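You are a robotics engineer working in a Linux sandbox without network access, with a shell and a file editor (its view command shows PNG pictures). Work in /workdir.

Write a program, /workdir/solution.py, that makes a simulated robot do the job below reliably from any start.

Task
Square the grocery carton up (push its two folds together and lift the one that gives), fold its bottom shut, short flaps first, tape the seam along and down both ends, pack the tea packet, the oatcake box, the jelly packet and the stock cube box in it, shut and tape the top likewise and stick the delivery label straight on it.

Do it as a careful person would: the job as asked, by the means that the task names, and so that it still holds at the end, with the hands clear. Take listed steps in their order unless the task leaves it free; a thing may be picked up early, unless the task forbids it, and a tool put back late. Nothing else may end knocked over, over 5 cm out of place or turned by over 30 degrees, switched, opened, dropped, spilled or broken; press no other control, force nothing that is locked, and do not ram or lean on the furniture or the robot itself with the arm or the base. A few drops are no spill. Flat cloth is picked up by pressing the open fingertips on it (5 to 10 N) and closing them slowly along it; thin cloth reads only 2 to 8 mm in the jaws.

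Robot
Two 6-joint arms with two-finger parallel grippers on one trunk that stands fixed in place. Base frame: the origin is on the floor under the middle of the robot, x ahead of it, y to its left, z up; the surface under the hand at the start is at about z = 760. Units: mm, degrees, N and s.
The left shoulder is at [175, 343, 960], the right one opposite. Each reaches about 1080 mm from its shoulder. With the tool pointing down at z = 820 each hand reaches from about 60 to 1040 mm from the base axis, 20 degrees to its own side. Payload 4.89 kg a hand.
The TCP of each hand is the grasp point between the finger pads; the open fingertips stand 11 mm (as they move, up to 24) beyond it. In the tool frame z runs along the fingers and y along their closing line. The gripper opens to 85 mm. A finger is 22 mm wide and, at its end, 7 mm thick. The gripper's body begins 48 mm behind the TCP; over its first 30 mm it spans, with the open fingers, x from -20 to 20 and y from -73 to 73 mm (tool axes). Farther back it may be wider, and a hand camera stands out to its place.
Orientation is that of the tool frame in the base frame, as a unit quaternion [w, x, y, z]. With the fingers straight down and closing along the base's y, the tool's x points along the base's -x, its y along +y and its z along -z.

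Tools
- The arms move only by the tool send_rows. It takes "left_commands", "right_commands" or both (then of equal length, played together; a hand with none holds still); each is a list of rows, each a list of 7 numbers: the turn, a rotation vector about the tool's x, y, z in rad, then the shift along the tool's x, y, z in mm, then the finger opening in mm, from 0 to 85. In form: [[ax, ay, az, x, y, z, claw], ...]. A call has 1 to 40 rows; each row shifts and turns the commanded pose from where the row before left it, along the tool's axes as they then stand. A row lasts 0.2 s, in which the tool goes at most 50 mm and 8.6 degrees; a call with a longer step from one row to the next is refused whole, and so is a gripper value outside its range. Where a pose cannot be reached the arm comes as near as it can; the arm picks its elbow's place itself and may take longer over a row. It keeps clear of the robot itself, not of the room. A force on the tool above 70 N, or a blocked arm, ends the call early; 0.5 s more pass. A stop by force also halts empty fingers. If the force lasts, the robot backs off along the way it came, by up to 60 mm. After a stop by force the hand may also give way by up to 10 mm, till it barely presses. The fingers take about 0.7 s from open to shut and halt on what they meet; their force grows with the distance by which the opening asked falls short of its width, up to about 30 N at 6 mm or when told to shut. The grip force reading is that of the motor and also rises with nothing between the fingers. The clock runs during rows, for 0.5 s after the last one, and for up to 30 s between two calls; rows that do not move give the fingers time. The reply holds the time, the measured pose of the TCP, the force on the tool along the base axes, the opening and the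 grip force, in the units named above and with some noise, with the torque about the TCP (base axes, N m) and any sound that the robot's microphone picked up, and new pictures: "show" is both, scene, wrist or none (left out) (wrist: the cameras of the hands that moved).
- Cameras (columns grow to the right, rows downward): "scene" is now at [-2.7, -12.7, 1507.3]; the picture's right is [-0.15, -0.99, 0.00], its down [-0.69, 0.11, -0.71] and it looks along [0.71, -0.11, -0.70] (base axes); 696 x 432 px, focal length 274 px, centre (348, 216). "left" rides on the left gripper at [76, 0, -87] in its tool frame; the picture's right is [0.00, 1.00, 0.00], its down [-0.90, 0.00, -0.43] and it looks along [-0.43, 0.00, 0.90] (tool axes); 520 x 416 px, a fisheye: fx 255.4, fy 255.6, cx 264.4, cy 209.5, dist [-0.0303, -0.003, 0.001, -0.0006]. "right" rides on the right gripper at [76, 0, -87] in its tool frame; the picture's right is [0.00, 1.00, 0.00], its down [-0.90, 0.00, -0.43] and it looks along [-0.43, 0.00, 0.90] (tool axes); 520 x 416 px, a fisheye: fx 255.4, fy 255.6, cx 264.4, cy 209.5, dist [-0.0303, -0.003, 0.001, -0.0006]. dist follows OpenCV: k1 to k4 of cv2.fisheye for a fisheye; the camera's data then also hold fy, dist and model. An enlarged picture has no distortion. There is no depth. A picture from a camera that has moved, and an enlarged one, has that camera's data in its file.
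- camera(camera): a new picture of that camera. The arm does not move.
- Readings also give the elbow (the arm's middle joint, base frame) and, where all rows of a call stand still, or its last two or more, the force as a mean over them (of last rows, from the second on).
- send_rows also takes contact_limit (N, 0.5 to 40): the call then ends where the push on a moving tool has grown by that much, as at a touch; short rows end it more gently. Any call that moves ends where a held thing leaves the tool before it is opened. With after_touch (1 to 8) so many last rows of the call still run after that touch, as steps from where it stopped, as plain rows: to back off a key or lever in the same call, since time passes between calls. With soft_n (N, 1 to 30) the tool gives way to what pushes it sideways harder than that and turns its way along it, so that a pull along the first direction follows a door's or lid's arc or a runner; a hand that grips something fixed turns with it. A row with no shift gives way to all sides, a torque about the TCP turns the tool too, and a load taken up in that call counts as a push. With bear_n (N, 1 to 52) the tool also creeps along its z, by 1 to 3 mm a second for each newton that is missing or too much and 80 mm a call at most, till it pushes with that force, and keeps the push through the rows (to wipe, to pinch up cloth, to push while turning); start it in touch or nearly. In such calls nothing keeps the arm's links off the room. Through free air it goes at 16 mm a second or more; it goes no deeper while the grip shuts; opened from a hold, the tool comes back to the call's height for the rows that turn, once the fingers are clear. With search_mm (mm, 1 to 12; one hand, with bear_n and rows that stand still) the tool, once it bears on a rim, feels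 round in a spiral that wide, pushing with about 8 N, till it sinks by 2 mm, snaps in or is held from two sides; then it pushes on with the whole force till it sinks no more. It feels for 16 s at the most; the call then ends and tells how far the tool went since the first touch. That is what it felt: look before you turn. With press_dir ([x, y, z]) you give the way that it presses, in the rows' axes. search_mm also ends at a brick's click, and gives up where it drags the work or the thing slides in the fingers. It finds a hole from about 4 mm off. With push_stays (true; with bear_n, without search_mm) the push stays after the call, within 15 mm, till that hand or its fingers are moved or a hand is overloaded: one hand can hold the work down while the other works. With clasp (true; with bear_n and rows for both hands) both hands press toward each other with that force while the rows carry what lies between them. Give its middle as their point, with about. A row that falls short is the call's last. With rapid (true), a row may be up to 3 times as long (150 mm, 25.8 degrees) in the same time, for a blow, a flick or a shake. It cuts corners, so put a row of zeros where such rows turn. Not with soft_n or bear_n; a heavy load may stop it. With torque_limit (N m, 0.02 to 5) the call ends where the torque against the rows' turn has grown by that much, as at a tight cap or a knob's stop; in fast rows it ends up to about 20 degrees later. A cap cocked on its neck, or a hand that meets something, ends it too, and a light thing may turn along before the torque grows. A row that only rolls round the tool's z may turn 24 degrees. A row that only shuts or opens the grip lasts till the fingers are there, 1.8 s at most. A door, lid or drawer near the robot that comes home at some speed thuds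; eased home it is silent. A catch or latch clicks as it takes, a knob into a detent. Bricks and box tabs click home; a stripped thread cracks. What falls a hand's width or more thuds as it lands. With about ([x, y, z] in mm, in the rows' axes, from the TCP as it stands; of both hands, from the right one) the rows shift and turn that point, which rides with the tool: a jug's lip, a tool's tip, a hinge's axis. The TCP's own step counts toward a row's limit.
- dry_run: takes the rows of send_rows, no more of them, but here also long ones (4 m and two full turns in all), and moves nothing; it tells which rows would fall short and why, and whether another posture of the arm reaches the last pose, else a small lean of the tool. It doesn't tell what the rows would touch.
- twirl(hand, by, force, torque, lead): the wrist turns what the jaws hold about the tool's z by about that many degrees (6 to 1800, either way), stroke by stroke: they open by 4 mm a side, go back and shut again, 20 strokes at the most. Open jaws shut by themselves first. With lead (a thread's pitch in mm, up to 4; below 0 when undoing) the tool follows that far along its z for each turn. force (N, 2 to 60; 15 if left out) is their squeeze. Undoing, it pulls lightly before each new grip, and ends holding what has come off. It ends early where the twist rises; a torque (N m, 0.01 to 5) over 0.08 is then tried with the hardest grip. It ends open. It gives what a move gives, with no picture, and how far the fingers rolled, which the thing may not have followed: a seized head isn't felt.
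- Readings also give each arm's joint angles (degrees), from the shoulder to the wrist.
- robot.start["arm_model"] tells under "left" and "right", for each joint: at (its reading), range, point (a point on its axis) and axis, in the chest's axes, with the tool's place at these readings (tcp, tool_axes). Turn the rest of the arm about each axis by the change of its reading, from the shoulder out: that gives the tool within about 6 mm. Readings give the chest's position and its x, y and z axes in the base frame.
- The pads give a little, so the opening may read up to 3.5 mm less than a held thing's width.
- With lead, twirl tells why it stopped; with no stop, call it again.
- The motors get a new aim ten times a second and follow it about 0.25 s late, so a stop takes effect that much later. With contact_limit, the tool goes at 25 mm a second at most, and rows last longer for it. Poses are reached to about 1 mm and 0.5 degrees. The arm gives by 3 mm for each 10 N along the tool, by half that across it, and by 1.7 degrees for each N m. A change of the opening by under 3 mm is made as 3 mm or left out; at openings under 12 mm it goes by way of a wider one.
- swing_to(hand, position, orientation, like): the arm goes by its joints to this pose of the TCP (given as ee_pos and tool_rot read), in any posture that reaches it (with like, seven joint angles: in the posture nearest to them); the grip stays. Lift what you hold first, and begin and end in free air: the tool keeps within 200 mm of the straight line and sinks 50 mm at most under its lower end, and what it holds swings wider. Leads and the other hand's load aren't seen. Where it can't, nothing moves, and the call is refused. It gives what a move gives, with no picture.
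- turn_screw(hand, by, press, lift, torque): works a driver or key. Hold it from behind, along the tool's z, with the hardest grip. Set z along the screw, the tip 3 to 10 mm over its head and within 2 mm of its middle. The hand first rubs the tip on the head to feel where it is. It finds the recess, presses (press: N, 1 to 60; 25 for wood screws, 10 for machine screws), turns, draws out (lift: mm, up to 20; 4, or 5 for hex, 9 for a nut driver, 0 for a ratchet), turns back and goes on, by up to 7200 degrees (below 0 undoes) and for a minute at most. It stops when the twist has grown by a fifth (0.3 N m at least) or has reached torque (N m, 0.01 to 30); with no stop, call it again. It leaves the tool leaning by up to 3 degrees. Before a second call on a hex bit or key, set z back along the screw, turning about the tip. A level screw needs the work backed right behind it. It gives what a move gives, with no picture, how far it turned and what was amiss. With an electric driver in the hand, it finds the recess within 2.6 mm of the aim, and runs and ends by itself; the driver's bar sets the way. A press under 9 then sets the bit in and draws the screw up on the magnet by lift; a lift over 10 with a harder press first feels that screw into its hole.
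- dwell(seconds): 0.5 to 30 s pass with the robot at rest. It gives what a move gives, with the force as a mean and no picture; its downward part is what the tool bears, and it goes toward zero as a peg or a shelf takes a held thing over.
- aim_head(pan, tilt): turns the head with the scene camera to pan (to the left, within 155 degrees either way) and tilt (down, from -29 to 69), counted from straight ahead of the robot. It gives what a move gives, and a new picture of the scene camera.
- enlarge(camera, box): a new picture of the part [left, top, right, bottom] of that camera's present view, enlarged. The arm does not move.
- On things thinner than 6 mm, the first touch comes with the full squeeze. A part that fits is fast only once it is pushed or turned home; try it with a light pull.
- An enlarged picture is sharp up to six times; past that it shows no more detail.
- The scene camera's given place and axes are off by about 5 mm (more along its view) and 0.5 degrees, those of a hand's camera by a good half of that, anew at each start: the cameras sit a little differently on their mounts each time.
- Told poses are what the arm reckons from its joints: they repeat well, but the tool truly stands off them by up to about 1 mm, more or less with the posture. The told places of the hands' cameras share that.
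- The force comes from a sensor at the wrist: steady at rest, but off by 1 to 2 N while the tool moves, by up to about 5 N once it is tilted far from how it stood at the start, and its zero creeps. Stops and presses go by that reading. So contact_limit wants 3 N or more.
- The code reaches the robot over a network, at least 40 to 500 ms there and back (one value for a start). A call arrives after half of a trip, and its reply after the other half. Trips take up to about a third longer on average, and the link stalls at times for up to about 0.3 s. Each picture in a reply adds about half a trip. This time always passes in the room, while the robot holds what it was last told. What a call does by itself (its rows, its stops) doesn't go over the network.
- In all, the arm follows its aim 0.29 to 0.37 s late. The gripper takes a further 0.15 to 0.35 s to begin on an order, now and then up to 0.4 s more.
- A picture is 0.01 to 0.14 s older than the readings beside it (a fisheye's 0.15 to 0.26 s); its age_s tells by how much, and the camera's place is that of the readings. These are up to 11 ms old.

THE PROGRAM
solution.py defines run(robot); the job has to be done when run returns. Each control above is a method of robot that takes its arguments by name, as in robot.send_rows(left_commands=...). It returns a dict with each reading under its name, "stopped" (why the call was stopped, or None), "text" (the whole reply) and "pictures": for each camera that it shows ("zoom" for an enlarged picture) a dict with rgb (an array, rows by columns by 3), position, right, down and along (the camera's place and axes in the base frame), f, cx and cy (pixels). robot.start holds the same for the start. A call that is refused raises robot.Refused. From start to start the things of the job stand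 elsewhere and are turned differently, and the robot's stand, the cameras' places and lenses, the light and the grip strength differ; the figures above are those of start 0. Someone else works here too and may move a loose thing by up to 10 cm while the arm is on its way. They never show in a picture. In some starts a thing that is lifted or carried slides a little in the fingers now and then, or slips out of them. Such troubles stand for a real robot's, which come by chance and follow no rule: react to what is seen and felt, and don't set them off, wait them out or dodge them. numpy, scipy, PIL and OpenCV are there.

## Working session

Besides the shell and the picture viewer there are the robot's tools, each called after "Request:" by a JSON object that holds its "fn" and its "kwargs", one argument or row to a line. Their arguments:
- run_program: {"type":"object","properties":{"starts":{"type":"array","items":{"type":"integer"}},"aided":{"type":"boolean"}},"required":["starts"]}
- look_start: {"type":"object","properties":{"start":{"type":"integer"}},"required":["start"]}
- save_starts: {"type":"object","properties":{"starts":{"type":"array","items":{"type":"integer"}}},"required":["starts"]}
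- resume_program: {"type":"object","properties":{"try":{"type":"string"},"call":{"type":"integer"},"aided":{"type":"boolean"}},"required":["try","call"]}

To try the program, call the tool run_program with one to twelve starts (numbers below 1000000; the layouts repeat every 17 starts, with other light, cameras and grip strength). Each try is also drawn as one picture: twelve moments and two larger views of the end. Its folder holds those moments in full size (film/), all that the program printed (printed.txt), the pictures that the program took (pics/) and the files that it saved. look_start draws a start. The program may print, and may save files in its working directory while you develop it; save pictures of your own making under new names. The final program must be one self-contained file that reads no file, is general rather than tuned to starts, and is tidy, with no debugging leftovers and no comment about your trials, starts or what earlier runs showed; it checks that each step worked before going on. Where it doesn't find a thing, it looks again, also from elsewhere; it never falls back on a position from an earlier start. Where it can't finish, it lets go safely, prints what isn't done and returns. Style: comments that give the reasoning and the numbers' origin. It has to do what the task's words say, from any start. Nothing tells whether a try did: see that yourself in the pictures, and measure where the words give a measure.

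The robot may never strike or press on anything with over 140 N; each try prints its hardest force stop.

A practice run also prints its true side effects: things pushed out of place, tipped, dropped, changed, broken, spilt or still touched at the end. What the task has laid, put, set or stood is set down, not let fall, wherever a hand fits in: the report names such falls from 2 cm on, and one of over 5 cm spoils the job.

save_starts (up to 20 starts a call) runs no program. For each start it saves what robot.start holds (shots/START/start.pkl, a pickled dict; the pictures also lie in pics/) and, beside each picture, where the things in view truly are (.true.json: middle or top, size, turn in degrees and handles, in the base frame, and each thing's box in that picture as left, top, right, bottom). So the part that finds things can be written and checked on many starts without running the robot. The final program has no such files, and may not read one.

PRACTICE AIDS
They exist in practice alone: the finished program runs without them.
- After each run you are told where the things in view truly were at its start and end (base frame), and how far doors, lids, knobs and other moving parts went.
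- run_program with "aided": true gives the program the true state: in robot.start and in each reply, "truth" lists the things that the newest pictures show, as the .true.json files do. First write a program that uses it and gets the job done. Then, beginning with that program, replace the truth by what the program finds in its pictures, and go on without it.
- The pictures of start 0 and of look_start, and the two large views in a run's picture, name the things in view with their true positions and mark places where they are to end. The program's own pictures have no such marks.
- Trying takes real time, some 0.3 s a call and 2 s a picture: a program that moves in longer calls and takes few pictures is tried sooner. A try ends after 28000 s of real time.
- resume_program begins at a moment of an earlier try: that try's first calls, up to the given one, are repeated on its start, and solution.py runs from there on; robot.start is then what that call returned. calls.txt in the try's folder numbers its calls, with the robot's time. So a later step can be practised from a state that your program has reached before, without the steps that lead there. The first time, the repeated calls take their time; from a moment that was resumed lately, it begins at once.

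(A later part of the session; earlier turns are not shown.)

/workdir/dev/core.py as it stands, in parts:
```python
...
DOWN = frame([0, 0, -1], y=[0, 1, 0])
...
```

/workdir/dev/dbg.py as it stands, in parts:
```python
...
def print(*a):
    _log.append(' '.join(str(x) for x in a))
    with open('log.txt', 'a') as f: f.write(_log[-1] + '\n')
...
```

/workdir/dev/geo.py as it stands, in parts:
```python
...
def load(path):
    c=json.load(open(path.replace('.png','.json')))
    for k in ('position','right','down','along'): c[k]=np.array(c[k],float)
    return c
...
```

```bash
cd /workdir; ls; ls dev runs
```

```text
__pycache__
dev
notes
pics
runs
shots
solution.py
start0
dev:
base0.py
core.py
dbg.py
e1.py
e2.py
e3.py
e4.py
geo.py
log.sh
mk.sh
mont.py

runs:
002_start7
003_start0
004_start0
005_start0
006_start0
007_start0
008_start0
009_start0
010_start0
011_start0
012_start0
013_start0
```

```bash
cd /workdir/dev; cat core.py; echo ------; cat dbg.py; echo ------; cat e3.py; echo -----; cat e4.py
```

```text
import math

import cv2
import numpy as np
from scipy.spatial.transform import Rotation

HANDS = ("left", "right")
UP = np.array([0.0, 0.0, 1.0])


def vec(*a):
    return np.array(a, float)


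def unit(v):
    v = np.asarray(v, float)
    return v / np.linalg.norm(v)


def turn(axis, degrees):
    return Rotation.from_rotvec(unit(axis) * math.radians(degrees)).as_matrix()


def frame(z, y=None, x=None):
    """Tool orientation with the fingers along z and the closing line (or the camera's side) as near y (or x) as can be."""
    z = unit(z)
    if y is None:
        y = np.cross(z, x)
    y = np.asarray(y, float)
    y = unit(y - z * (y @ z))
    return np.column_stack([np.cross(y, z), y, z])


def angle_between(Ra, Rb):
    return math.degrees(np.linalg.norm(Rotation.from_matrix(Ra.T @ Rb).as_rotvec()))


def tip_reach(opening):
    """How far the fingertips stand beyond the TCP: 11 mm open, 24 mm shut, on the arc of the 57 mm links."""
    return 24.0 - 56.9 + math.sqrt(57.15 ** 2 - (opening / 2 - 5.2) ** 2)


DOWN = frame([0, 0, -1], y=[0, 1, 0])


class Arm:
    """Forward and inverse kinematics from the model that the robot gives at the start."""

    def __init__(self, start, hand):
        m = start["arm_model"][hand]
        chest = np.array(start["chest position"], float)
        self.live = [i for i, a in enumerate(m["axis"]) if np.linalg.norm(a) > 0.5]
        self.at = np.array(m["at"], float)[self.live]
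        self.range = np.array(m["range"], float)[self.live]
        self.point = np.array(m["point"], float)[self.live] + chest
        self.axis = np.array([unit(m["axis"][i]) for i in self.live])
        self.tcp = np.array(m["tcp"], float) + chest
        self.tool = Rotation.from_matrix(np.array(m["tool_axes"], float).T).as_matrix()

    def forward(self, q):
        turns = Rotation.from_rotvec(self.axis * np.radians(q - self.at)[:, None]).as_matrix()
        R, t = np.eye(3), np.zeros(3)
        points, axes = [], []
        for p, a, Ri in zip(self.point, self.axis, turns):
            points.append(R @ p + t)
            axes.append(R @ a)
            t = t + R @ (p - Ri @ p)
            R = R @ Ri
        return R @ self.tcp + t, R @ self.tool, np.array(points), np.array(axes)

    def inverse(self, p, R, q):
        """Joint angles for a pose, followed from q; None if there are none near."""
        q = np.array(q, float)
        for _ in range(60):
            p0, R0, points, axes = self.forward(q)
            err = np.r_[(p - p0) / 300, Rotation.from_matrix(R @ R0.T).as_rotvec()]
            if np.linalg.norm(err) < 1e-3:
                return q
            J = np.vstack([np.cross(axes, p0 - points).T / 300, axes.T])
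            step = np.linalg.solve(J.T @ J + 1e-4 * np.eye(6), J.T @ err)
            q += np.degrees(step * min(1.0, 0.3 / np.abs(step).max()))
        return None


class Rig:
    """Moves the hands through poses given in the base frame."""

    def __init__(self, robot):
        self.robot = robot
        self.now = robot.start
        self.aim = {h: self.pose(h) for h in HANDS}
        self.claw = {h: min(85.0, max(0.0, self.now[h + "_width"])) for h in HANDS}

    def pose(self, hand):
        w, x, y, z = self.now[hand + "_tool_rot"]
        return np.array(self.now[hand + "_ee_pos"], float), Rotation.from_quat([x, y, z, w]).as_matrix()

    def force(self, hand):
        return np.array(self.now[hand + "_ft_force"], float)

    def width(self, hand):
        return float(self.now[hand + "_width"])

    def move(self, left=None, right=None, step=45.0, spin=8.0, **options):
        """Each hand's list holds (position, orientation[, opening]); the lists are played point by point together."""
        paths = {h: list(p) for h, p in zip(HANDS, (left, right)) if p}
        rows = {h: [] for h in paths}
        for k in range(max(len(p) for p in paths.values())):
            legs, n = {}, 1
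            for h, path in paths.items():
                goal = path[min(k, len(path) - 1)]
                p, R = self.aim[h]
                if len(goal) > 2:
                    self.claw[h] = float(goal[2])
                legs[h] = np.asarray(goal[0], float) - p, Rotation.from_matrix(R.T @ goal[1]).as_rotvec()
                n = max(n, math.ceil(np.linalg.norm(legs[h][0]) / step - 1e-6),
                        math.ceil(math.degrees(np.linalg.norm(legs[h][1])) / spin - 1e-6))
            for h, (shift, rotvec) in legs.items():
                p, R = self.aim[h]
                for _ in range(n):
                    rows[h].append([*(rotvec / n).tolist(), *(R.T @ shift / n).tolist(), self.claw[h]])
                    R = R @ Rotation.from_rotvec(rotvec / n).as_matrix()
                self.aim[h] = p + shift, R
        total = len(next(iter(rows.values())))
        for i in range(0, total, 40):
            self.now = self.robot.send_rows(**{h + "_commands": r[i:i + 40] for h, r in rows.items()}, **options)
            if self.now["stopped"]:
                for h in rows:
                    self.aim[h] = self.pose(h)
                break
        return self.now["stopped"]
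------

import json
np.set_printoptions(precision=1, suppress=True, linewidth=200)
def st(g, tag='', hands=HANDS):
    s = tag + ' t=%.0f' % g.now['t']
    for h in hands:
        p, R = g.pose(h)
        s += ' | %s %s e%s a%.1f F%s w%.1f' % (h[0], p, p - g.aim[h][0], angle_between(R, g.aim[h][1]), g.force(h), g.width(h))
    if g.now['stopped']: s += ' STOP ' + str(g.now['stopped'])[:60]
    print(s)
def truth(r):
    return {t['name'].replace('grocery carton ', ''): t for t in r.get('truth', [])}
def tr(r, extra=()):
    T = truth(r); out = []
    for n in sorted(T):
        t = T[n]
        if 'now' in t: out.append('%s=%.0f' % (''.join(w[0] for w in n.split()), t['now']))
        elif n == 'grocery carton' or n == 'inside' or any(e in n for e in extra):
            out.append('%s %s y%s t%s' % (n[:8], t.get('centre', t.get('top')), t.get('yaw'), t.get('tilt')))
    print('   truth:', '; '.join(out)); return T
def shot(g, box=(230, 130, 430, 260), extra=()):
    r = g.robot.enlarge(camera='scene', box=list(box))
    return tr(r, extra)
def blind(g):
    try: g.robot.aim_head(pan=120, tilt=-20)
    except Exception: pass
def sd(a): return math.sin(math.radians(a))
def cd(a): return math.cos(math.radians(a))
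_log = []
_print = print
def print(*a):
    _log.append(' '.join(str(x) for x in a))
    with open('log.txt', 'a') as f: f.write(_log[-1] + '\n')
import pickle, os
class Counted:
    """counts calls so that checkpoints can name the call to resume from"""
    def __init__(s, robot, n=0): s._r = robot; s.n = n; s.start = robot.start; s.Refused = robot.Refused
    def __getattr__(s, name):
        f = getattr(s._r, name)
        def call(**kw):
            s.n += 1
            return f(**kw)
        return call
def ck(g, name, **state):
    pickle.dump(dict(n=g.robot.n, aim=g.aim, claw=g.claw, **state), open('ck_%s.pkl' % name, 'wb'))
    print('CHECKPOINT', name, g.robot.n)
def resume(robot, run, name):
    s = pickle.load(open('/workdir/runs/%s/ck_%s.pkl' % (run, name), 'rb'))
    g = Rig(Counted(robot, s['n'])); g.aim = s['aim']; g.claw = s['claw']
    return g, s
def rawtruth(g, box=(230, 130, 430, 260)):
    return truth(g.robot.enlarge(camera='scene', box=list(box)))
------

def flat_pose(g):
    T = rawtruth(g); t = T['left wall']; a = unit(t['axis']); W = -a; U = np.cross(W, UP)
    T2 = T['inside']; U = turn(UP, T2['yaw']) @ vec(1, 0, 0); W = np.cross(UP, U)
    C = np.array(T2['top']) + 44.3 * W; C[2] = 0
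    return C, U, W, T['left wall']['now'] if 'left wall' in T else 180 - T['back wall']['now']
def run(robot):
    g = Rig(Counted(robot))
    C = vec(750, 15, 0); yaw = -96
    U = turn(UP, yaw) @ vec(1, 0, 0); W = np.cross(UP, U)
    P = lambda u, w, z: C + U * u + W * w + UP * z
    op = 50
    def L(u, z, tilt):
        R = frame(-UP * cd(tilt) + U * sd(tilt), x=-U)
        return (P(u, 0, z + 22 * sd(tilt)) - R[:, 2] * tip_reach(op) + R[:, 0] * 11, R, op)
    def Rr(u, z, tilt=25):
        R = frame(-UP * cd(tilt) - U * sd(tilt), x=-U)
        return (P(u, -5, z + 22 * sd(tilt)) - R[:, 2] * tip_reach(op) - R[:, 0] * 11, R, op)
    g.move(right=[Rr(296, 950), Rr(300, 772, 0)])
    for tl in (0, 7, 15, 25, 35):
        g.move(right=[Rr(300, 765, tl)] * 2); g.move(right=[Rr(300, 752, tl)], step=1, contact_limit=3)
        print(tl, 'low corner z', (g.pose('right')[0] - Rr(300, 0, tl)[0])[2], g.force('right'))
    g.move(right=[Rr(300, 765)])
    g.move(left=[L(-75, 950, 0), L(-75, 780, 0)], right=[Rr(296, 950)]); st(g)
    g.move(left=[L(-75, 755, 0)], step=3, contact_limit=4); st(g, 'land')
    p, R = g.aim['left']; d = U * 14 - W * 15
    g.move(left=[(p - UP * 3, R)] * 2 + [(p - UP * 3 + d, R)] * 3 + [(p + UP * 10 + d, R)], step=10); st(g, 'drag')
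    C, U, W, _ = flat_pose(g); print(C, U)
    g.move(left=[L(-125, 780, 7)] * 2 + [L(-125, 760, 7)], right=[Rr(296, 850)] * 2 + [Rr(296, 760)]); st(g)
    g.move(right=[Rr(270, 760)], step=2, contact_limit=5); st(g, 'push')
    u0 = (g.pose('right')[0] - Rr(0, 769)[0]) @ U; print('u0', u0)
    def both(b):
        sh = min(90, 170 * (1 - cd(b)))
        pre = np.interp(b, [2, 12, 30], [8, 8, 2])
        tl = np.interp(b, [2, 20, 50, 95], [7, 7, 12, 35])
        return L(-125 + sh + 20 * sd(tl) * 0, 760, tl), Rr(u0 - pre - 170 + 170 * cd(b) + sh, 760 + 170 * (sd(b) - sd(2)) + np.interp(b, [2, 10], [0, 3]))
    prev = 2
    g.move(right=[both(2)[1]]); st(g, 'pre')
    for a in (6, 10, 20, 40, 70, 100, 70, 40, 25):
        ls, rs = zip(*[both(b) for b in np.linspace(prev, a, 5)[1:]]); prev = a
        g.move(left=ls, right=rs, step=10); st(g, str(a)); shot(g)
        if np.linalg.norm(g.force('right')) > 25: return
    g.move(right=[(g.aim['right'][0] + U * 15, g.aim['right'][1])], left=[(g.aim['left'][0] - U * 3, g.aim['left'][1]), (g.aim['left'][0] + UP * 150, g.aim['left'][1])]); st(g, 'away')
    shot(g)
    ck(g, 'a')
-----

def lying_pose(g):
    T = rawtruth(g)
    T2 = T['inside']; U = turn(UP, T2['yaw']) @ vec(1, 0, 0); W = np.cross(UP, U)
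    C = np.array(T2['top']) + 44.3 * W; C[2] = 0
    a = T['left wall']['now'] if 'left wall' in T else 180 - T['back wall']['now']
    print('lying', C, T2['yaw'], a)
    return C, U, W, a
def run(robot):
    g = Rig(Counted(robot, 31)); g.claw = dict(left=50, right=50)
    U = turn(UP, -95) @ vec(1, 0, 0)
    p0, R0 = g.aim['right']
    g.move(right=[(p0 + 170 * (U * (cd(b) - cd(100)) + UP * (sd(b) - sd(100))), R0) for b in np.linspace(100, 48, 12)], step=12); st(g); lying_pose(g)
    p0, R0 = g.aim['right']; p1, R1 = g.aim['left']
    g.move(right=[(p0 + U * 35 - UP * 10, R0)], step=4); st(g); lying_pose(g)
    g.move(left=[(p1 - U * 10, R1), (p1 - U * 20 + UP * 150, R1)]); st(g)
    C, U, W, a0 = lying_pose(g)
    P = lambda u, w, z: C + U * u + W * w + UP * z
    op = 50
    RP = frame(W * sd(50) - UP * cd(50), y=-U)
    def L(u, w, z): return (P(u, w, z) - RP[:, 2] * tip_reach(op) - RP[:, 0] * 11, RP, op)
    def Rr(b, sh, gap=0):
        R = frame(-UP, x=-U)
        if b < 90: u, z = 120 + 170 * cd(b) + 3.5 * sd(b), 763.5 + 170 * sd(b) - 20
        else: u, z = 120 + 150 * cd(b) + 3.5 * sd(b), 763.5 + 150 * sd(b) - 3.5 * cd(b)
        return (P(u + sh + gap, 0, z) - R[:, 2] * tip_reach(op) - R[:, 0] * 11, R, op)
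    g.move(left=[L(20, -200, 900), L(20, -165, 772)] + [L(20, -129, 772)] * 2, right=[Rr(a0, 0, 25), Rr(a0, 0, 8)]); st(g)
    g.move(left=[L(20, -129, 755)], step=2, contact_limit=4); st(g, 'land')
    z0 = (g.pose('left')[0] - L(20, -129, 0)[0])[2]; print(z0)
    g.move(left=[L(20, -129, z0 - 5)] * 2); st(g, 'pin'); shot(g)
    ls, rs = [], []
    for b in np.linspace(a0, 90, 10):
        sh = 0
        ls.append(L(20 + sh, -129, z0 - 5)); rs.append(Rr(b, sh))
    g.move(left=ls, right=rs, step=12); st(g, '90'); C0 = C
    C, U, W, a = lying_pose(g); ck(g, 'b')
    prev = 90
    for top in (90, 105, 120, 130, 140, 150):
        g.move(right=[Rr(b, 0) for b in np.linspace(prev, top, 8)[1:]] , step=12); st(g, 'top%d' % top); lying_pose(g)
        prev = top - 62
        g.move(right=[Rr(b, 0) for b in np.linspace(top, prev, 16)[1:]] , step=12); st(g, 'back', ['right']); _, _, _, a = lying_pose(g)
        if a > 88: break
    ck(g, 'c')
```

```bash
cd /workdir; cat runs/013_start0/log.txt; ls runs/013_start0 runs/013_start0/pics runs/013_start0/film; cat runs/013_start0/printed.txt | head -40
```

```text
 t=53 | l [742.9  61.6 783.1] e[0. 0. 0.] a0.1 F[0.  1.4 4.9] w50.4 | r [ 704.2 -329.3  906.6] e[ 0.4 -0.3 -0.3] a0.1 F[-0.7 -0.2  1.7] w50.4
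lying [732.1 -82.9   0. ] -95.0 50.7
 t=56 | l [742.9  61.6 783.1] e[0. 0. 0.] a0.1 F[-0.1  1.2  4.9] w50.4 | r [ 700.9 -364.1  897.1] e[ 0.1 -0.2  0.2] a0.1 F[-0.7  1.   1.1] w50.4
lying [733.1 -80.9   0. ] -95.0 34.6
 t=57 | l [744.3  80.  932.5] e[-0.3 -1.5 -0.6] a0.2 F[0.5 1.5 1.6] w50.4 | r [ 701.  -363.8  897.1] e[0.2 0.1 0.2] a0.1 F[-0.2 -0.2  1.9] w50.4
lying [733.1 -80.9   0. ] -95.0 34.6
 t=61 | l [593.8 -89.6 792. ] e[-0.3 -0.8 -1.7] a0.5 F[ 0.2 -2.   1.2] w50.4 | r [ 708.5 -360.5  861.1] e[-0.1  0.2  0.4] a0.4 F[-0.2 -0.4  0.6] w50.4
land t=63 | l [593.9 -89.9 785.2] e[0. 0. 0.] a0.0 F[ 0.9 -2.2  3. ] w50.4 | r [ 708.5 -360.5  861. ] e[-0.1  0.2  0.3] a0.4 F[ 0.2 -0.2  0.5] w50.4 STOP stopped in row 7 (left hand): the force on the tool changed 
763.4610775806639
pin t=64 | l [593.9 -89.5 784.7] e[-0.2 -0.7  4.5] a0.2 F[-2.3 -2.4 11.8] w50.7 | r [ 708.3 -360.5  861.2] e[-0.3  0.2  0.5] a0.4 F[-0.1 -0.1  0.3] w50.4
   truth: bbf=0; btf=0; bw=145; fbf=-0; grocery  [733.0, -81.0, 762.0] y-95.0 t0; inside [689.0, -77.0, 848.0] y-95.0 tNone; lbf=0; lw=35; rbf=0
90 t=69 | l [594.  -89.5 784.7] e[-0.1 -0.7  4.5] a0.4 F[-1.8 -2.6 11.7] w50.7 | r [ 721.  -215.7  935.5] e[-0.4 -0.9  1.3] a0.4 F[ 0.7 -1.5  0.2] w50.4
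lying [733.1 -80.9   0. ] -95.0 89.8
CHECKPOINT b 43
top90 t=71 | l [594.  -89.4 784.7] e[-0.1 -0.6  4.5] a0.4 F[-2.1 -2.2 11.6] w50.7 | r [ 720.9 -215.9  935.5] e[-0.5 -1.1  1.3] a0.4 F[ 0.2 -1.4 -0.2] w50.4
lying [733.1 -80.9   0. ] -95.0 89.7
back t=78 | r [ 708.7 -362.   844. ] e[ 0.2  0.5 -0. ] a0.5 F[ 0.4 -0.4  0.4] w50.4
lying [733.1 -80.9   0. ] -95.0 34.8
top105 t=83 | l [594.  -89.2 784.6] e[-0.1 -0.4  4.4] a0.5 F[ 0.7 -4.3 12.5] w50.7 | r [ 724.4 -176.2  931.8] e[-0.4 -0.1  1.8] a0.4 F[-0.1 -1.8  0.2] w50.4
lying [733.1 -80.9   0. ] -95.0 104.7
back t=89 | r [ 710.3 -337.6  880.4] e[-0.4 -0.   0.2] a0.5 F[-0.1 -0.2  0.8] w50.4
lying [733.1 -80.9   0. ] -95.0 43.1
top120 t=94 | l [594.  -89.1 784.6] e[-0.1 -0.3  4.4] a0.5 F[ 0.4 -4.2 12.1] w50.7 | r [ 728.  -139.6  918.4] e[0.  0.1 2.5] a0.4 F[-0.4 -1.1  1.3] w50.4
lying [733.1 -80.9   0. ] -95.0 119.6
back t=99 | r [ 713.3 -304.3  909.3] e[-0.3 -0.2  0.9] a0.5 F[ 0.  -0.2  0.6] w50.4
lying [733.1 -80.9   0. ] -95.0 57.900000000000006
top130 t=104 | l [594.  -89.1 784.6] e[-0.1 -0.3  4.4] a0.5 F[ 0.  -3.8 12.4] w50.7 | r [ 729.8 -118.1  903.7] e[-0.1 -0.1  2.3] a0.4 F[ 0.  -1.2  0.9] w50.4
lying [733.1 -80.9   0. ] -95.0 129.4
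back t=108 | r [ 715.3 -278.3  922.8] e[-0.6 -0.3  1. ] a0.5 F[ 0.  -0.1  0.6] w50.4
lying [733.1 -80.9   0. ] -95.0 67.9
top140 t=114 | l [594.8 -87.5 784.5] e[0.7 1.3 4.3] a0.5 F[ 1.8  0.8 12.3] w50.7 | r [ 731.8 -102.2  892.9] e[ 0.3 -3.1  9.6] a0.3 F[ -2.6 -12.1  17.7] w50.7
lying [734.2 -76.1   0. ] -94.0 135.0
back t=116 | r [ 729.  -121.   905.6] e[0. 0. 0.] a0.0 F[0.2 0.  1.3] w49.6 STOP stopped in row 3 (right hand): the held thing left the tool;
lying [734.2 -76.1   0. ] -94.0 126.7
CHECKPOINT c 63
runs/013_start0:
calls.txt
ck_b.pkl
ck_c.pkl
film
film.png
log.txt
pics
printed.txt
solution.py

runs/013_start0/film:
00_0s.png
01_5s.png
02_17s.png
03_26s.png
04_38s.png
05_44s.png
06_61s.png
07_69s.png
08_89s.png
09_99s.png
10_114s.png
11_116s.png

runs/013_start0/pics:
039_zoom.json
039_zoom.png
042_zoom.json
042_zoom.png
044_zoom.json
044_zoom.png
046_zoom.json
046_zoom.png
051_zoom.json
051_zoom.png
054_zoom.json
054_zoom.png
056_zoom.json
056_zoom.png
059_zoom.json
059_zoom.png
061_zoom.json
061_zoom.png
064_zoom.json
064_zoom.png
066_zoom.json
066_zoom.png
069_zoom.json
069_zoom.png
071_zoom.json
071_zoom.png
074_zoom.json
074_zoom.png
077_zoom.json
077_zoom.png
079_zoom.json
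079_zoom.png
```

View /workdir/start0/pics/000_scene.png

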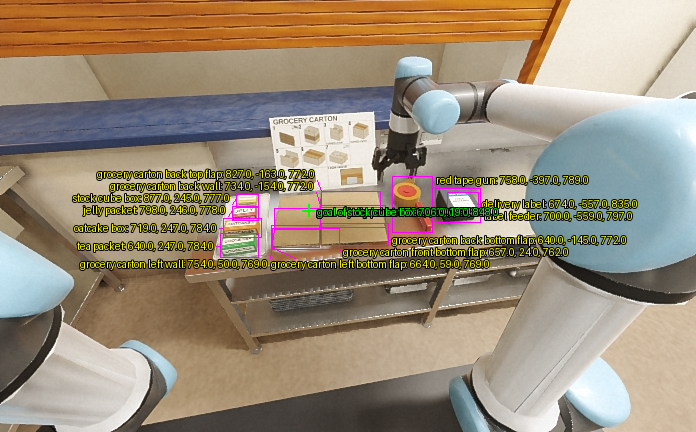

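View /workdir/runs/013_start0/film.png

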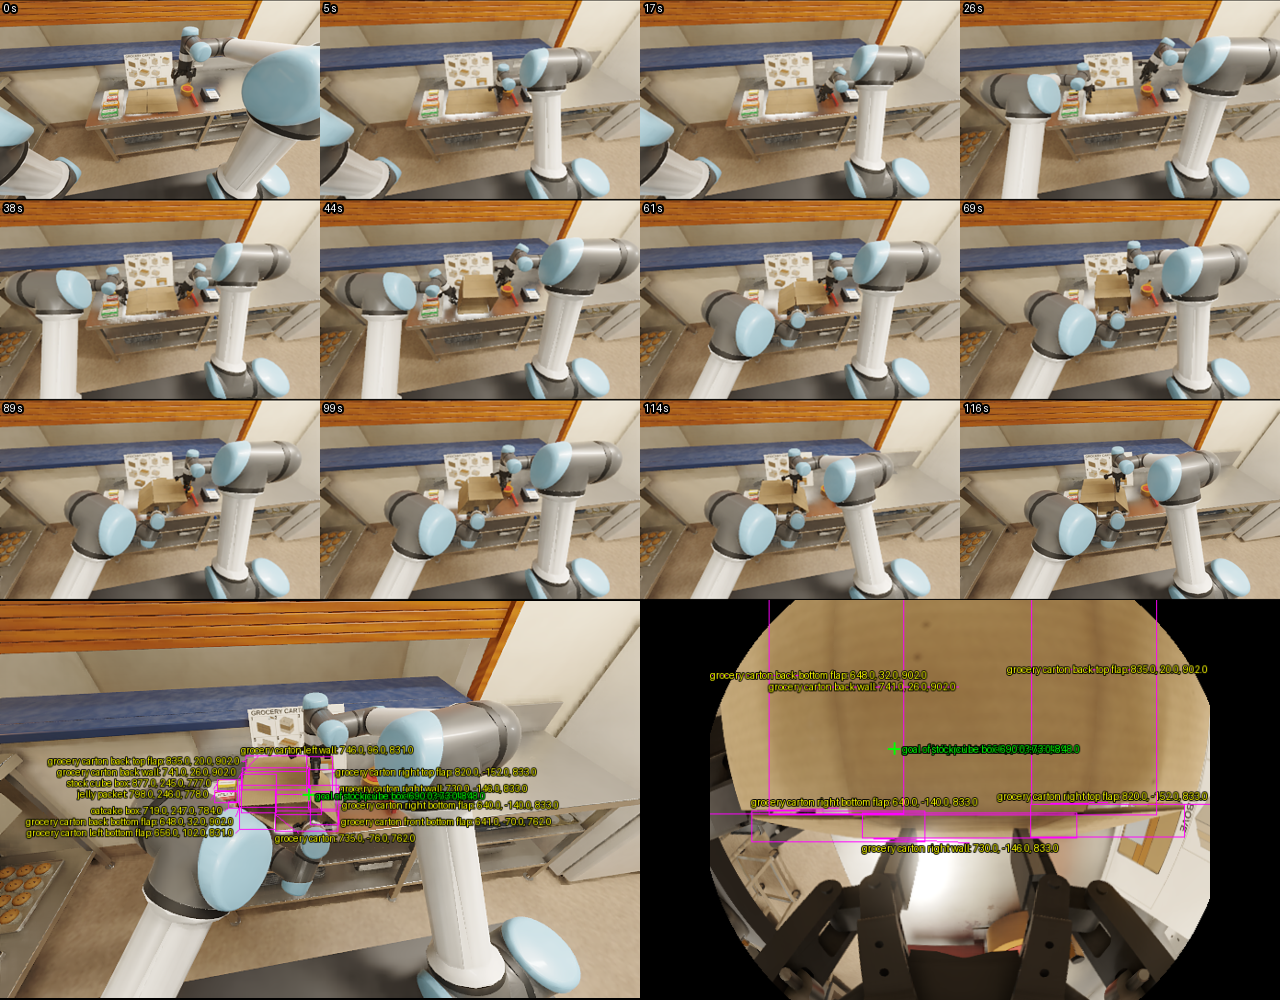

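```bash
cd /workdir; cat shots/0/pics/*scene*.true.json 2>/dev/null | python3 -c "
import json,sys
d=json.load(sys.stdin)
for t in (d if isinstance(d,list) else d.get('things',d)): print(t)
" | cut -c1-400; ls shots/0 shots/0/pics pics | head -40; cat runs/013_start0/calls.txt | tail -70 | cut -c1-120 | head -50
```

```text
{'name': 'tea packet', 'centre': [640.0, 247.0, 784.0], 'size': [110.0, 52.0, 40.0], 'yaw': -88.0, 'tilt': 0, 'foot_top_z': [764.0, 804.0], 'box': [220, 233, 258, 257]}
{'name': 'grocery carton inside', 'top': [706.0, 19.0, 848.0], 'size': [228.0, 158.0], 'yaw': -96.0}
{'name': 'oatcake box', 'centre': [719.0, 247.0, 784.0], 'size': [115.0, 50.0, 40.0], 'yaw': -92.0, 'tilt': 0, 'foot_top_z': [764.0, 804.0], 'box': [223, 218, 261, 237]}
{'name': 'jelly packet', 'centre': [798.0, 246.0, 778.0], 'size': [85.0, 54.0, 28.0], 'yaw': -89.0, 'tilt': 0, 'foot_top_z': [764.0, 792.0], 'box': [232, 206, 258, 220]}
{'name': 'stock cube box', 'centre': [877.0, 245.0, 777.0], 'size': [75.0, 48.0, 26.0], 'yaw': -93.0, 'tilt': 0, 'foot_top_z': [764.0, 790.0], 'box': [236, 194, 258, 207]}
{'name': 'delivery label', 'centre': [674.0, -557.0, 835.0], 'size': [76.0, 114.0, 0.0], 'yaw': -94.0, 'tilt': 0, 'foot_top_z': [834.0, 836.0], 'box': [447, 192, 478, 214]}
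{'name': 'grocery carton right bottom flap', 'centre': [641.0, -180.0, 765.0], 'handles': [[609.0, -150.0, 764.0]], 'moves': 'turns', 'axis': [0.1, 0.99, -0.03], 'pivot': [684.0, -184.0, 765.0], 'now': -0.0, 'shut_open': [90.0, 0.0]}
{'name': 'grocery carton back bottom flap', 'centre': [640.0, -145.0, 772.0], 'handles': [[602.0, -180.0, 772.0]], 'moves': 'turns', 'axis': [-0.1, -1.0, 0.0], 'pivot': [683.0, -149.0, 772.0], 'now': 0.0, 'shut_open': [90.0, 0.0], 'box': [321, 223, 388, 245]}
{'name': 'grocery carton back wall', 'centre': [734.0, -154.0, 772.0], 'moves': 'turns', 'axis': [-1.0, 0.1, 0.0], 'pivot': [722.0, -274.0, 770.0], 'now': 178.0, 'shut_open': [90.0, 0.0], 'box': [320, 205, 385, 227]}
{'name': 'red tape gun', 'centre': [758.0, -397.0, 789.0], 'size': [307.0, 125.0, 58.0], 'yaw': -1.0, 'tilt': 0, 'foot_top_z': [760.0, 818.0], 'handles': [[664.0, -414.0, 789.0]], 'box': [392, 176, 432, 232]}
{'name': 'grocery carton back top flap', 'centre': [827.0, -163.0, 772.0], 'handles': [[862.0, -167.0, 772.0]], 'moves': 'turns', 'axis': [0.1, 1.0, 0.0], 'pivot': [784.0, -159.0, 772.0], 'now': 0.0, 'shut_open': [90.0, 0.0], 'box': [321, 191, 380, 207]}
{'name': 'label feeder', 'centre': [700.0, -559.0, 797.0], 'size': [120.0, 118.0, 75.0], 'yaw': -94.0, 'tilt': 0, 'foot_top_z': [760.0, 835.0], 'box': [435, 188, 480, 222]}
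{'name': 'grocery carton front bottom flap', 'centre': [657.0, 24.0, 762.0], 'handles': [[626.0, 66.0, 762.0]], 'moves': 'turns', 'axis': [0.1, 1.0, 0.0], 'pivot': [700.0, 20.0, 762.0], 'now': 0.0, 'shut_open': [90.0, 0.0], 'box': [272, 228, 339, 249]}
{'name': 'grocery carton left bottom flap', 'centre': [664.0, 59.0, 769.0], 'handles': [[627.0, 35.0, 770.0]], 'moves': 'turns', 'axis': [-0.1, -0.99, 0.03], 'pivot': [707.0, 55.0, 769.0], 'now': 0.0, 'shut_open': [90.0, 0.0], 'box': [271, 225, 319, 247]}
{'name': 'grocery carton left wall', 'centre': [754.0, 50.0, 769.0], 'moves': 'turns', 'axis': [-1.0, 0.1, 0.0], 'pivot': [746.0, -35.0, 770.0], 'now': 2.0, 'shut_open': [90.0, 0.0], 'box': [274, 208, 320, 229]}
pics:
a.png
m0.png
m1.png
m2.png

shots/0:
pics
start.pkl

shots/0/pics:
000_left.json
000_left.png
000_left.true.json
000_right.json
000_right.png
000_right.true.json
000_scene.json
000_scene.png
000_scene.true.json
1 4.3 s send_rows
2 5.3 s send_rows
3 7.4 s send_rows
4 8.4 s send_rows
5 10.5 s send_rows
6 11.8 s send_rows
7 13.8 s send_rows
8 15.0 s send_rows
9 17.3 s send_rows
10 18.6 s send_rows
11 20.2 s send_rows
12 21.2 s send_rows
13 25.6 s send_rows
14 27.4 s send_rows
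15 29.9 s send_rows
16 29.9 s enlarge
17 31.8 s send_rows
18 34.2 s send_rows
19 35.0 s send_rows
20 36.5 s send_rows
21 36.5 s enlarge
22 38.0 s send_rows
23 38.0 s enlarge
24 39.5 s send_rows
25 39.5 s enlarge
26 41.8 s send_rows
27 41.9 s enlarge
28 44.3 s send_rows
29 44.4 s enlarge
30 47.4 s send_rows
31 47.5 s enlarge
32 52.8 s send_rows
33 52.8 s enlarge
34 55.5 s send_rows
35 55.5 s enlarge
36 57.2 s send_rows
37 57.2 s enlarge
38 61.3 s send_rows
39 63.4 s send_rows
40 64.4 s send_rows
41 64.4 s enlarge
42 68.9 s send_rows
43 69.0 s enlarge
44 71.0 s send_rows
45 71.1 s enlarge
46 77.8 s send_rows
47 77.8 s enlarge
48 82.7 s send_rows
49 82.7 s enlarge
50 88.6 s send_rows
```

```bash
cd /workdir
python3 -c "
import pickle,numpy as np
np.set_printoptions(precision=2,suppress=True)
s=pickle.load(open('shots/0/start.pkl','rb'))
print(s.keys())
for h in ('left','right'):
    m=s['arm_model'][h]
    for k in m: print(h,k,np.array(m[k]).tolist())
"
cat dev/geo.py dev/mk.sh dev/log.sh dev/mont.py
```

```text
dict_keys(['stopped', 'text', 't', 'left_ee_pos', 'left_tool_rot', 'left_ft_force', 'left_moment', 'left_width', 'left_grip_force', 'left_joint angles', 'left_elbow', 'right_ee_pos', 'right_tool_rot', 'right_ft_force', 'right_moment', 'right_width', 'right_grip_force', 'right_joint angles', 'right_elbow', 'chest position', 'chest axes', 'head pan, tilt', 'pictures', 'arm_model'])
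left at [-56.24, -17.37, 0.0, 121.84, 104.42, 90.02, -56.25]
left range [[-170.0, 170.0], [-95.0, 112.0], [0.0, 0.0], [2.0, 164.0], [-66.0, 273.0], [-170.0, 170.0], [-175.0, 175.0]]
left point [[60.0, 420.0, 0.0], [174.7, 343.3, 0.0], [174.7, 343.3, 0.0], [-4.7, 310.6, 405.6], [206.2, 626.2, 307.7], [311.8, 555.6, 307.7], [367.3, 638.7, 207.7]]
left axis [[0.0, 0.0, -1.0], [-0.8314, 0.5557, 0.0], [0.0, 0.0, 0.0], [-0.8314, 0.5557, 0.0], [0.8314, -0.5557, 0.0], [0.5557, 0.8314, -0.0007], [0.0006, 0.0004, 1.0]]
left slides [False, False, False, False, False, False, False]
left tcp [367.2, 638.6, 65.6]
left tool_axes [[-1.0, 0.0001, 0.0006], [0.0001, 1.0, -0.0004], [-0.0006, -0.0004, -1.0]]
right at [2.92, 9.62, 0.0, 94.85, 104.45, 90.02, 2.92]
right range [[-170.0, 170.0], [-95.0, 112.0], [0.0, 0.0], [2.0, 164.0], [-66.0, 273.0], [-170.0, 170.0], [-175.0, 175.0]]
right point [[60.0, -420.0, 0.0], [53.0, -282.2, 0.0], [53.0, -282.2, 0.0], [130.6, -409.4, 419.0], [509.7, -390.1, 321.0], [503.2, -263.2, 321.0], [603.0, -258.2, 221.0]]
right axis [[0.0, 0.0, 1.0], [-0.0509, 0.9987, 0.0], [0.0, 0.0, 0.0], [-0.0509, 0.9987, 0.0], [0.0509, -0.9987, 0.0], [-0.9987, -0.0509, 0.0006], [-0.0005, -0.0003, -1.0]]
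right slides [False, False, False, False, False, False, False]
right tcp [602.9, -258.2, 78.9]
right tool_axes [[-1.0, 0.0, 0.0005], [0.0, 1.0, -0.0003], [-0.0005, -0.0003, -1.0]]
import json, math, numpy as np
def load(path):
    c=json.load(open(path.replace('.png','.json')))
    for k in ('position','right','down','along'): c[k]=np.array(c[k],float)
    return c
def ray(c,u,v):
    x=(u-c['cx'])/c['f']; y=(v-c['cy'])/c.get('fy',c['f'])
    if c.get('model')=='fisheye':
        r=math.hypot(x,y); th=r; k=c['dist']
        for _ in range(10): th=r/(1+k[0]*th**2+k[1]*th**4+k[2]*th**6+k[3]*th**8)
        s=math.sin(th)/max(r,1e-9); d=np.array([x*s,y*s,math.cos(th)])
    else: d=np.array([x,y,1.]); d/=np.linalg.norm(d)
    return c['right']*d[0]+c['down']*d[1]+c['along']*d[2]
def onz(c,u,v,z):
    d=ray(c,u,v); return c['position']+d*(z-c['position'][2])/d[2]
def tri(obs):
    A=np.zeros((3,3)); b=np.zeros(3); L=[]
    for c,u,v in obs:
        d=ray(c,u,v); M=np.eye(3)-np.outer(d,d); A+=M; b+=M@c['position']; L.append((M,c['position']))
    P=np.linalg.solve(A,b)
    return P.round(1),[round(float(np.linalg.norm(M@(P-p))),1) for M,p in L]
#!/bin/bash
# usage: mk.sh file...   -> solution.py
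cd /workdir/dev; cat "$@" > ../solution.py; python3 -m py_compile ../solution.py
#!/bin/bash
cd /workdir; d=$(ls -d runs/* | sort -V | tail -1); echo $d; cat $d/log.txt | sed 's/inside[^;]*; //; s/  */ /g; s/\[ /[/g; s/\.0\b//g' | tail -${1:-200}; tail -5 $d/printed.txt
import sys
from PIL import Image, ImageDraw
out=sys.argv[1]; cols=int(sys.argv[2]); fs=sys.argv[3:]
ims=[Image.open(f).convert('RGB') for f in fs]
w=max(i.width for i in ims); h=max(i.height for i in ims)
rows=(len(ims)+cols-1)//cols
m=Image.new('RGB',(w*cols,h*rows))
for k,i in enumerate(ims):
    ImageDraw.Draw(i).text((3,3),fs[k].split('/')[-1],fill=(255,255,0))
    m.paste(i,((k%cols)*w,(k//cols)*h))
if m.width>1600: m=m.resize((1600,int(m.height*1600/m.width)),Image.LANCZOS)
m.save(out)
```

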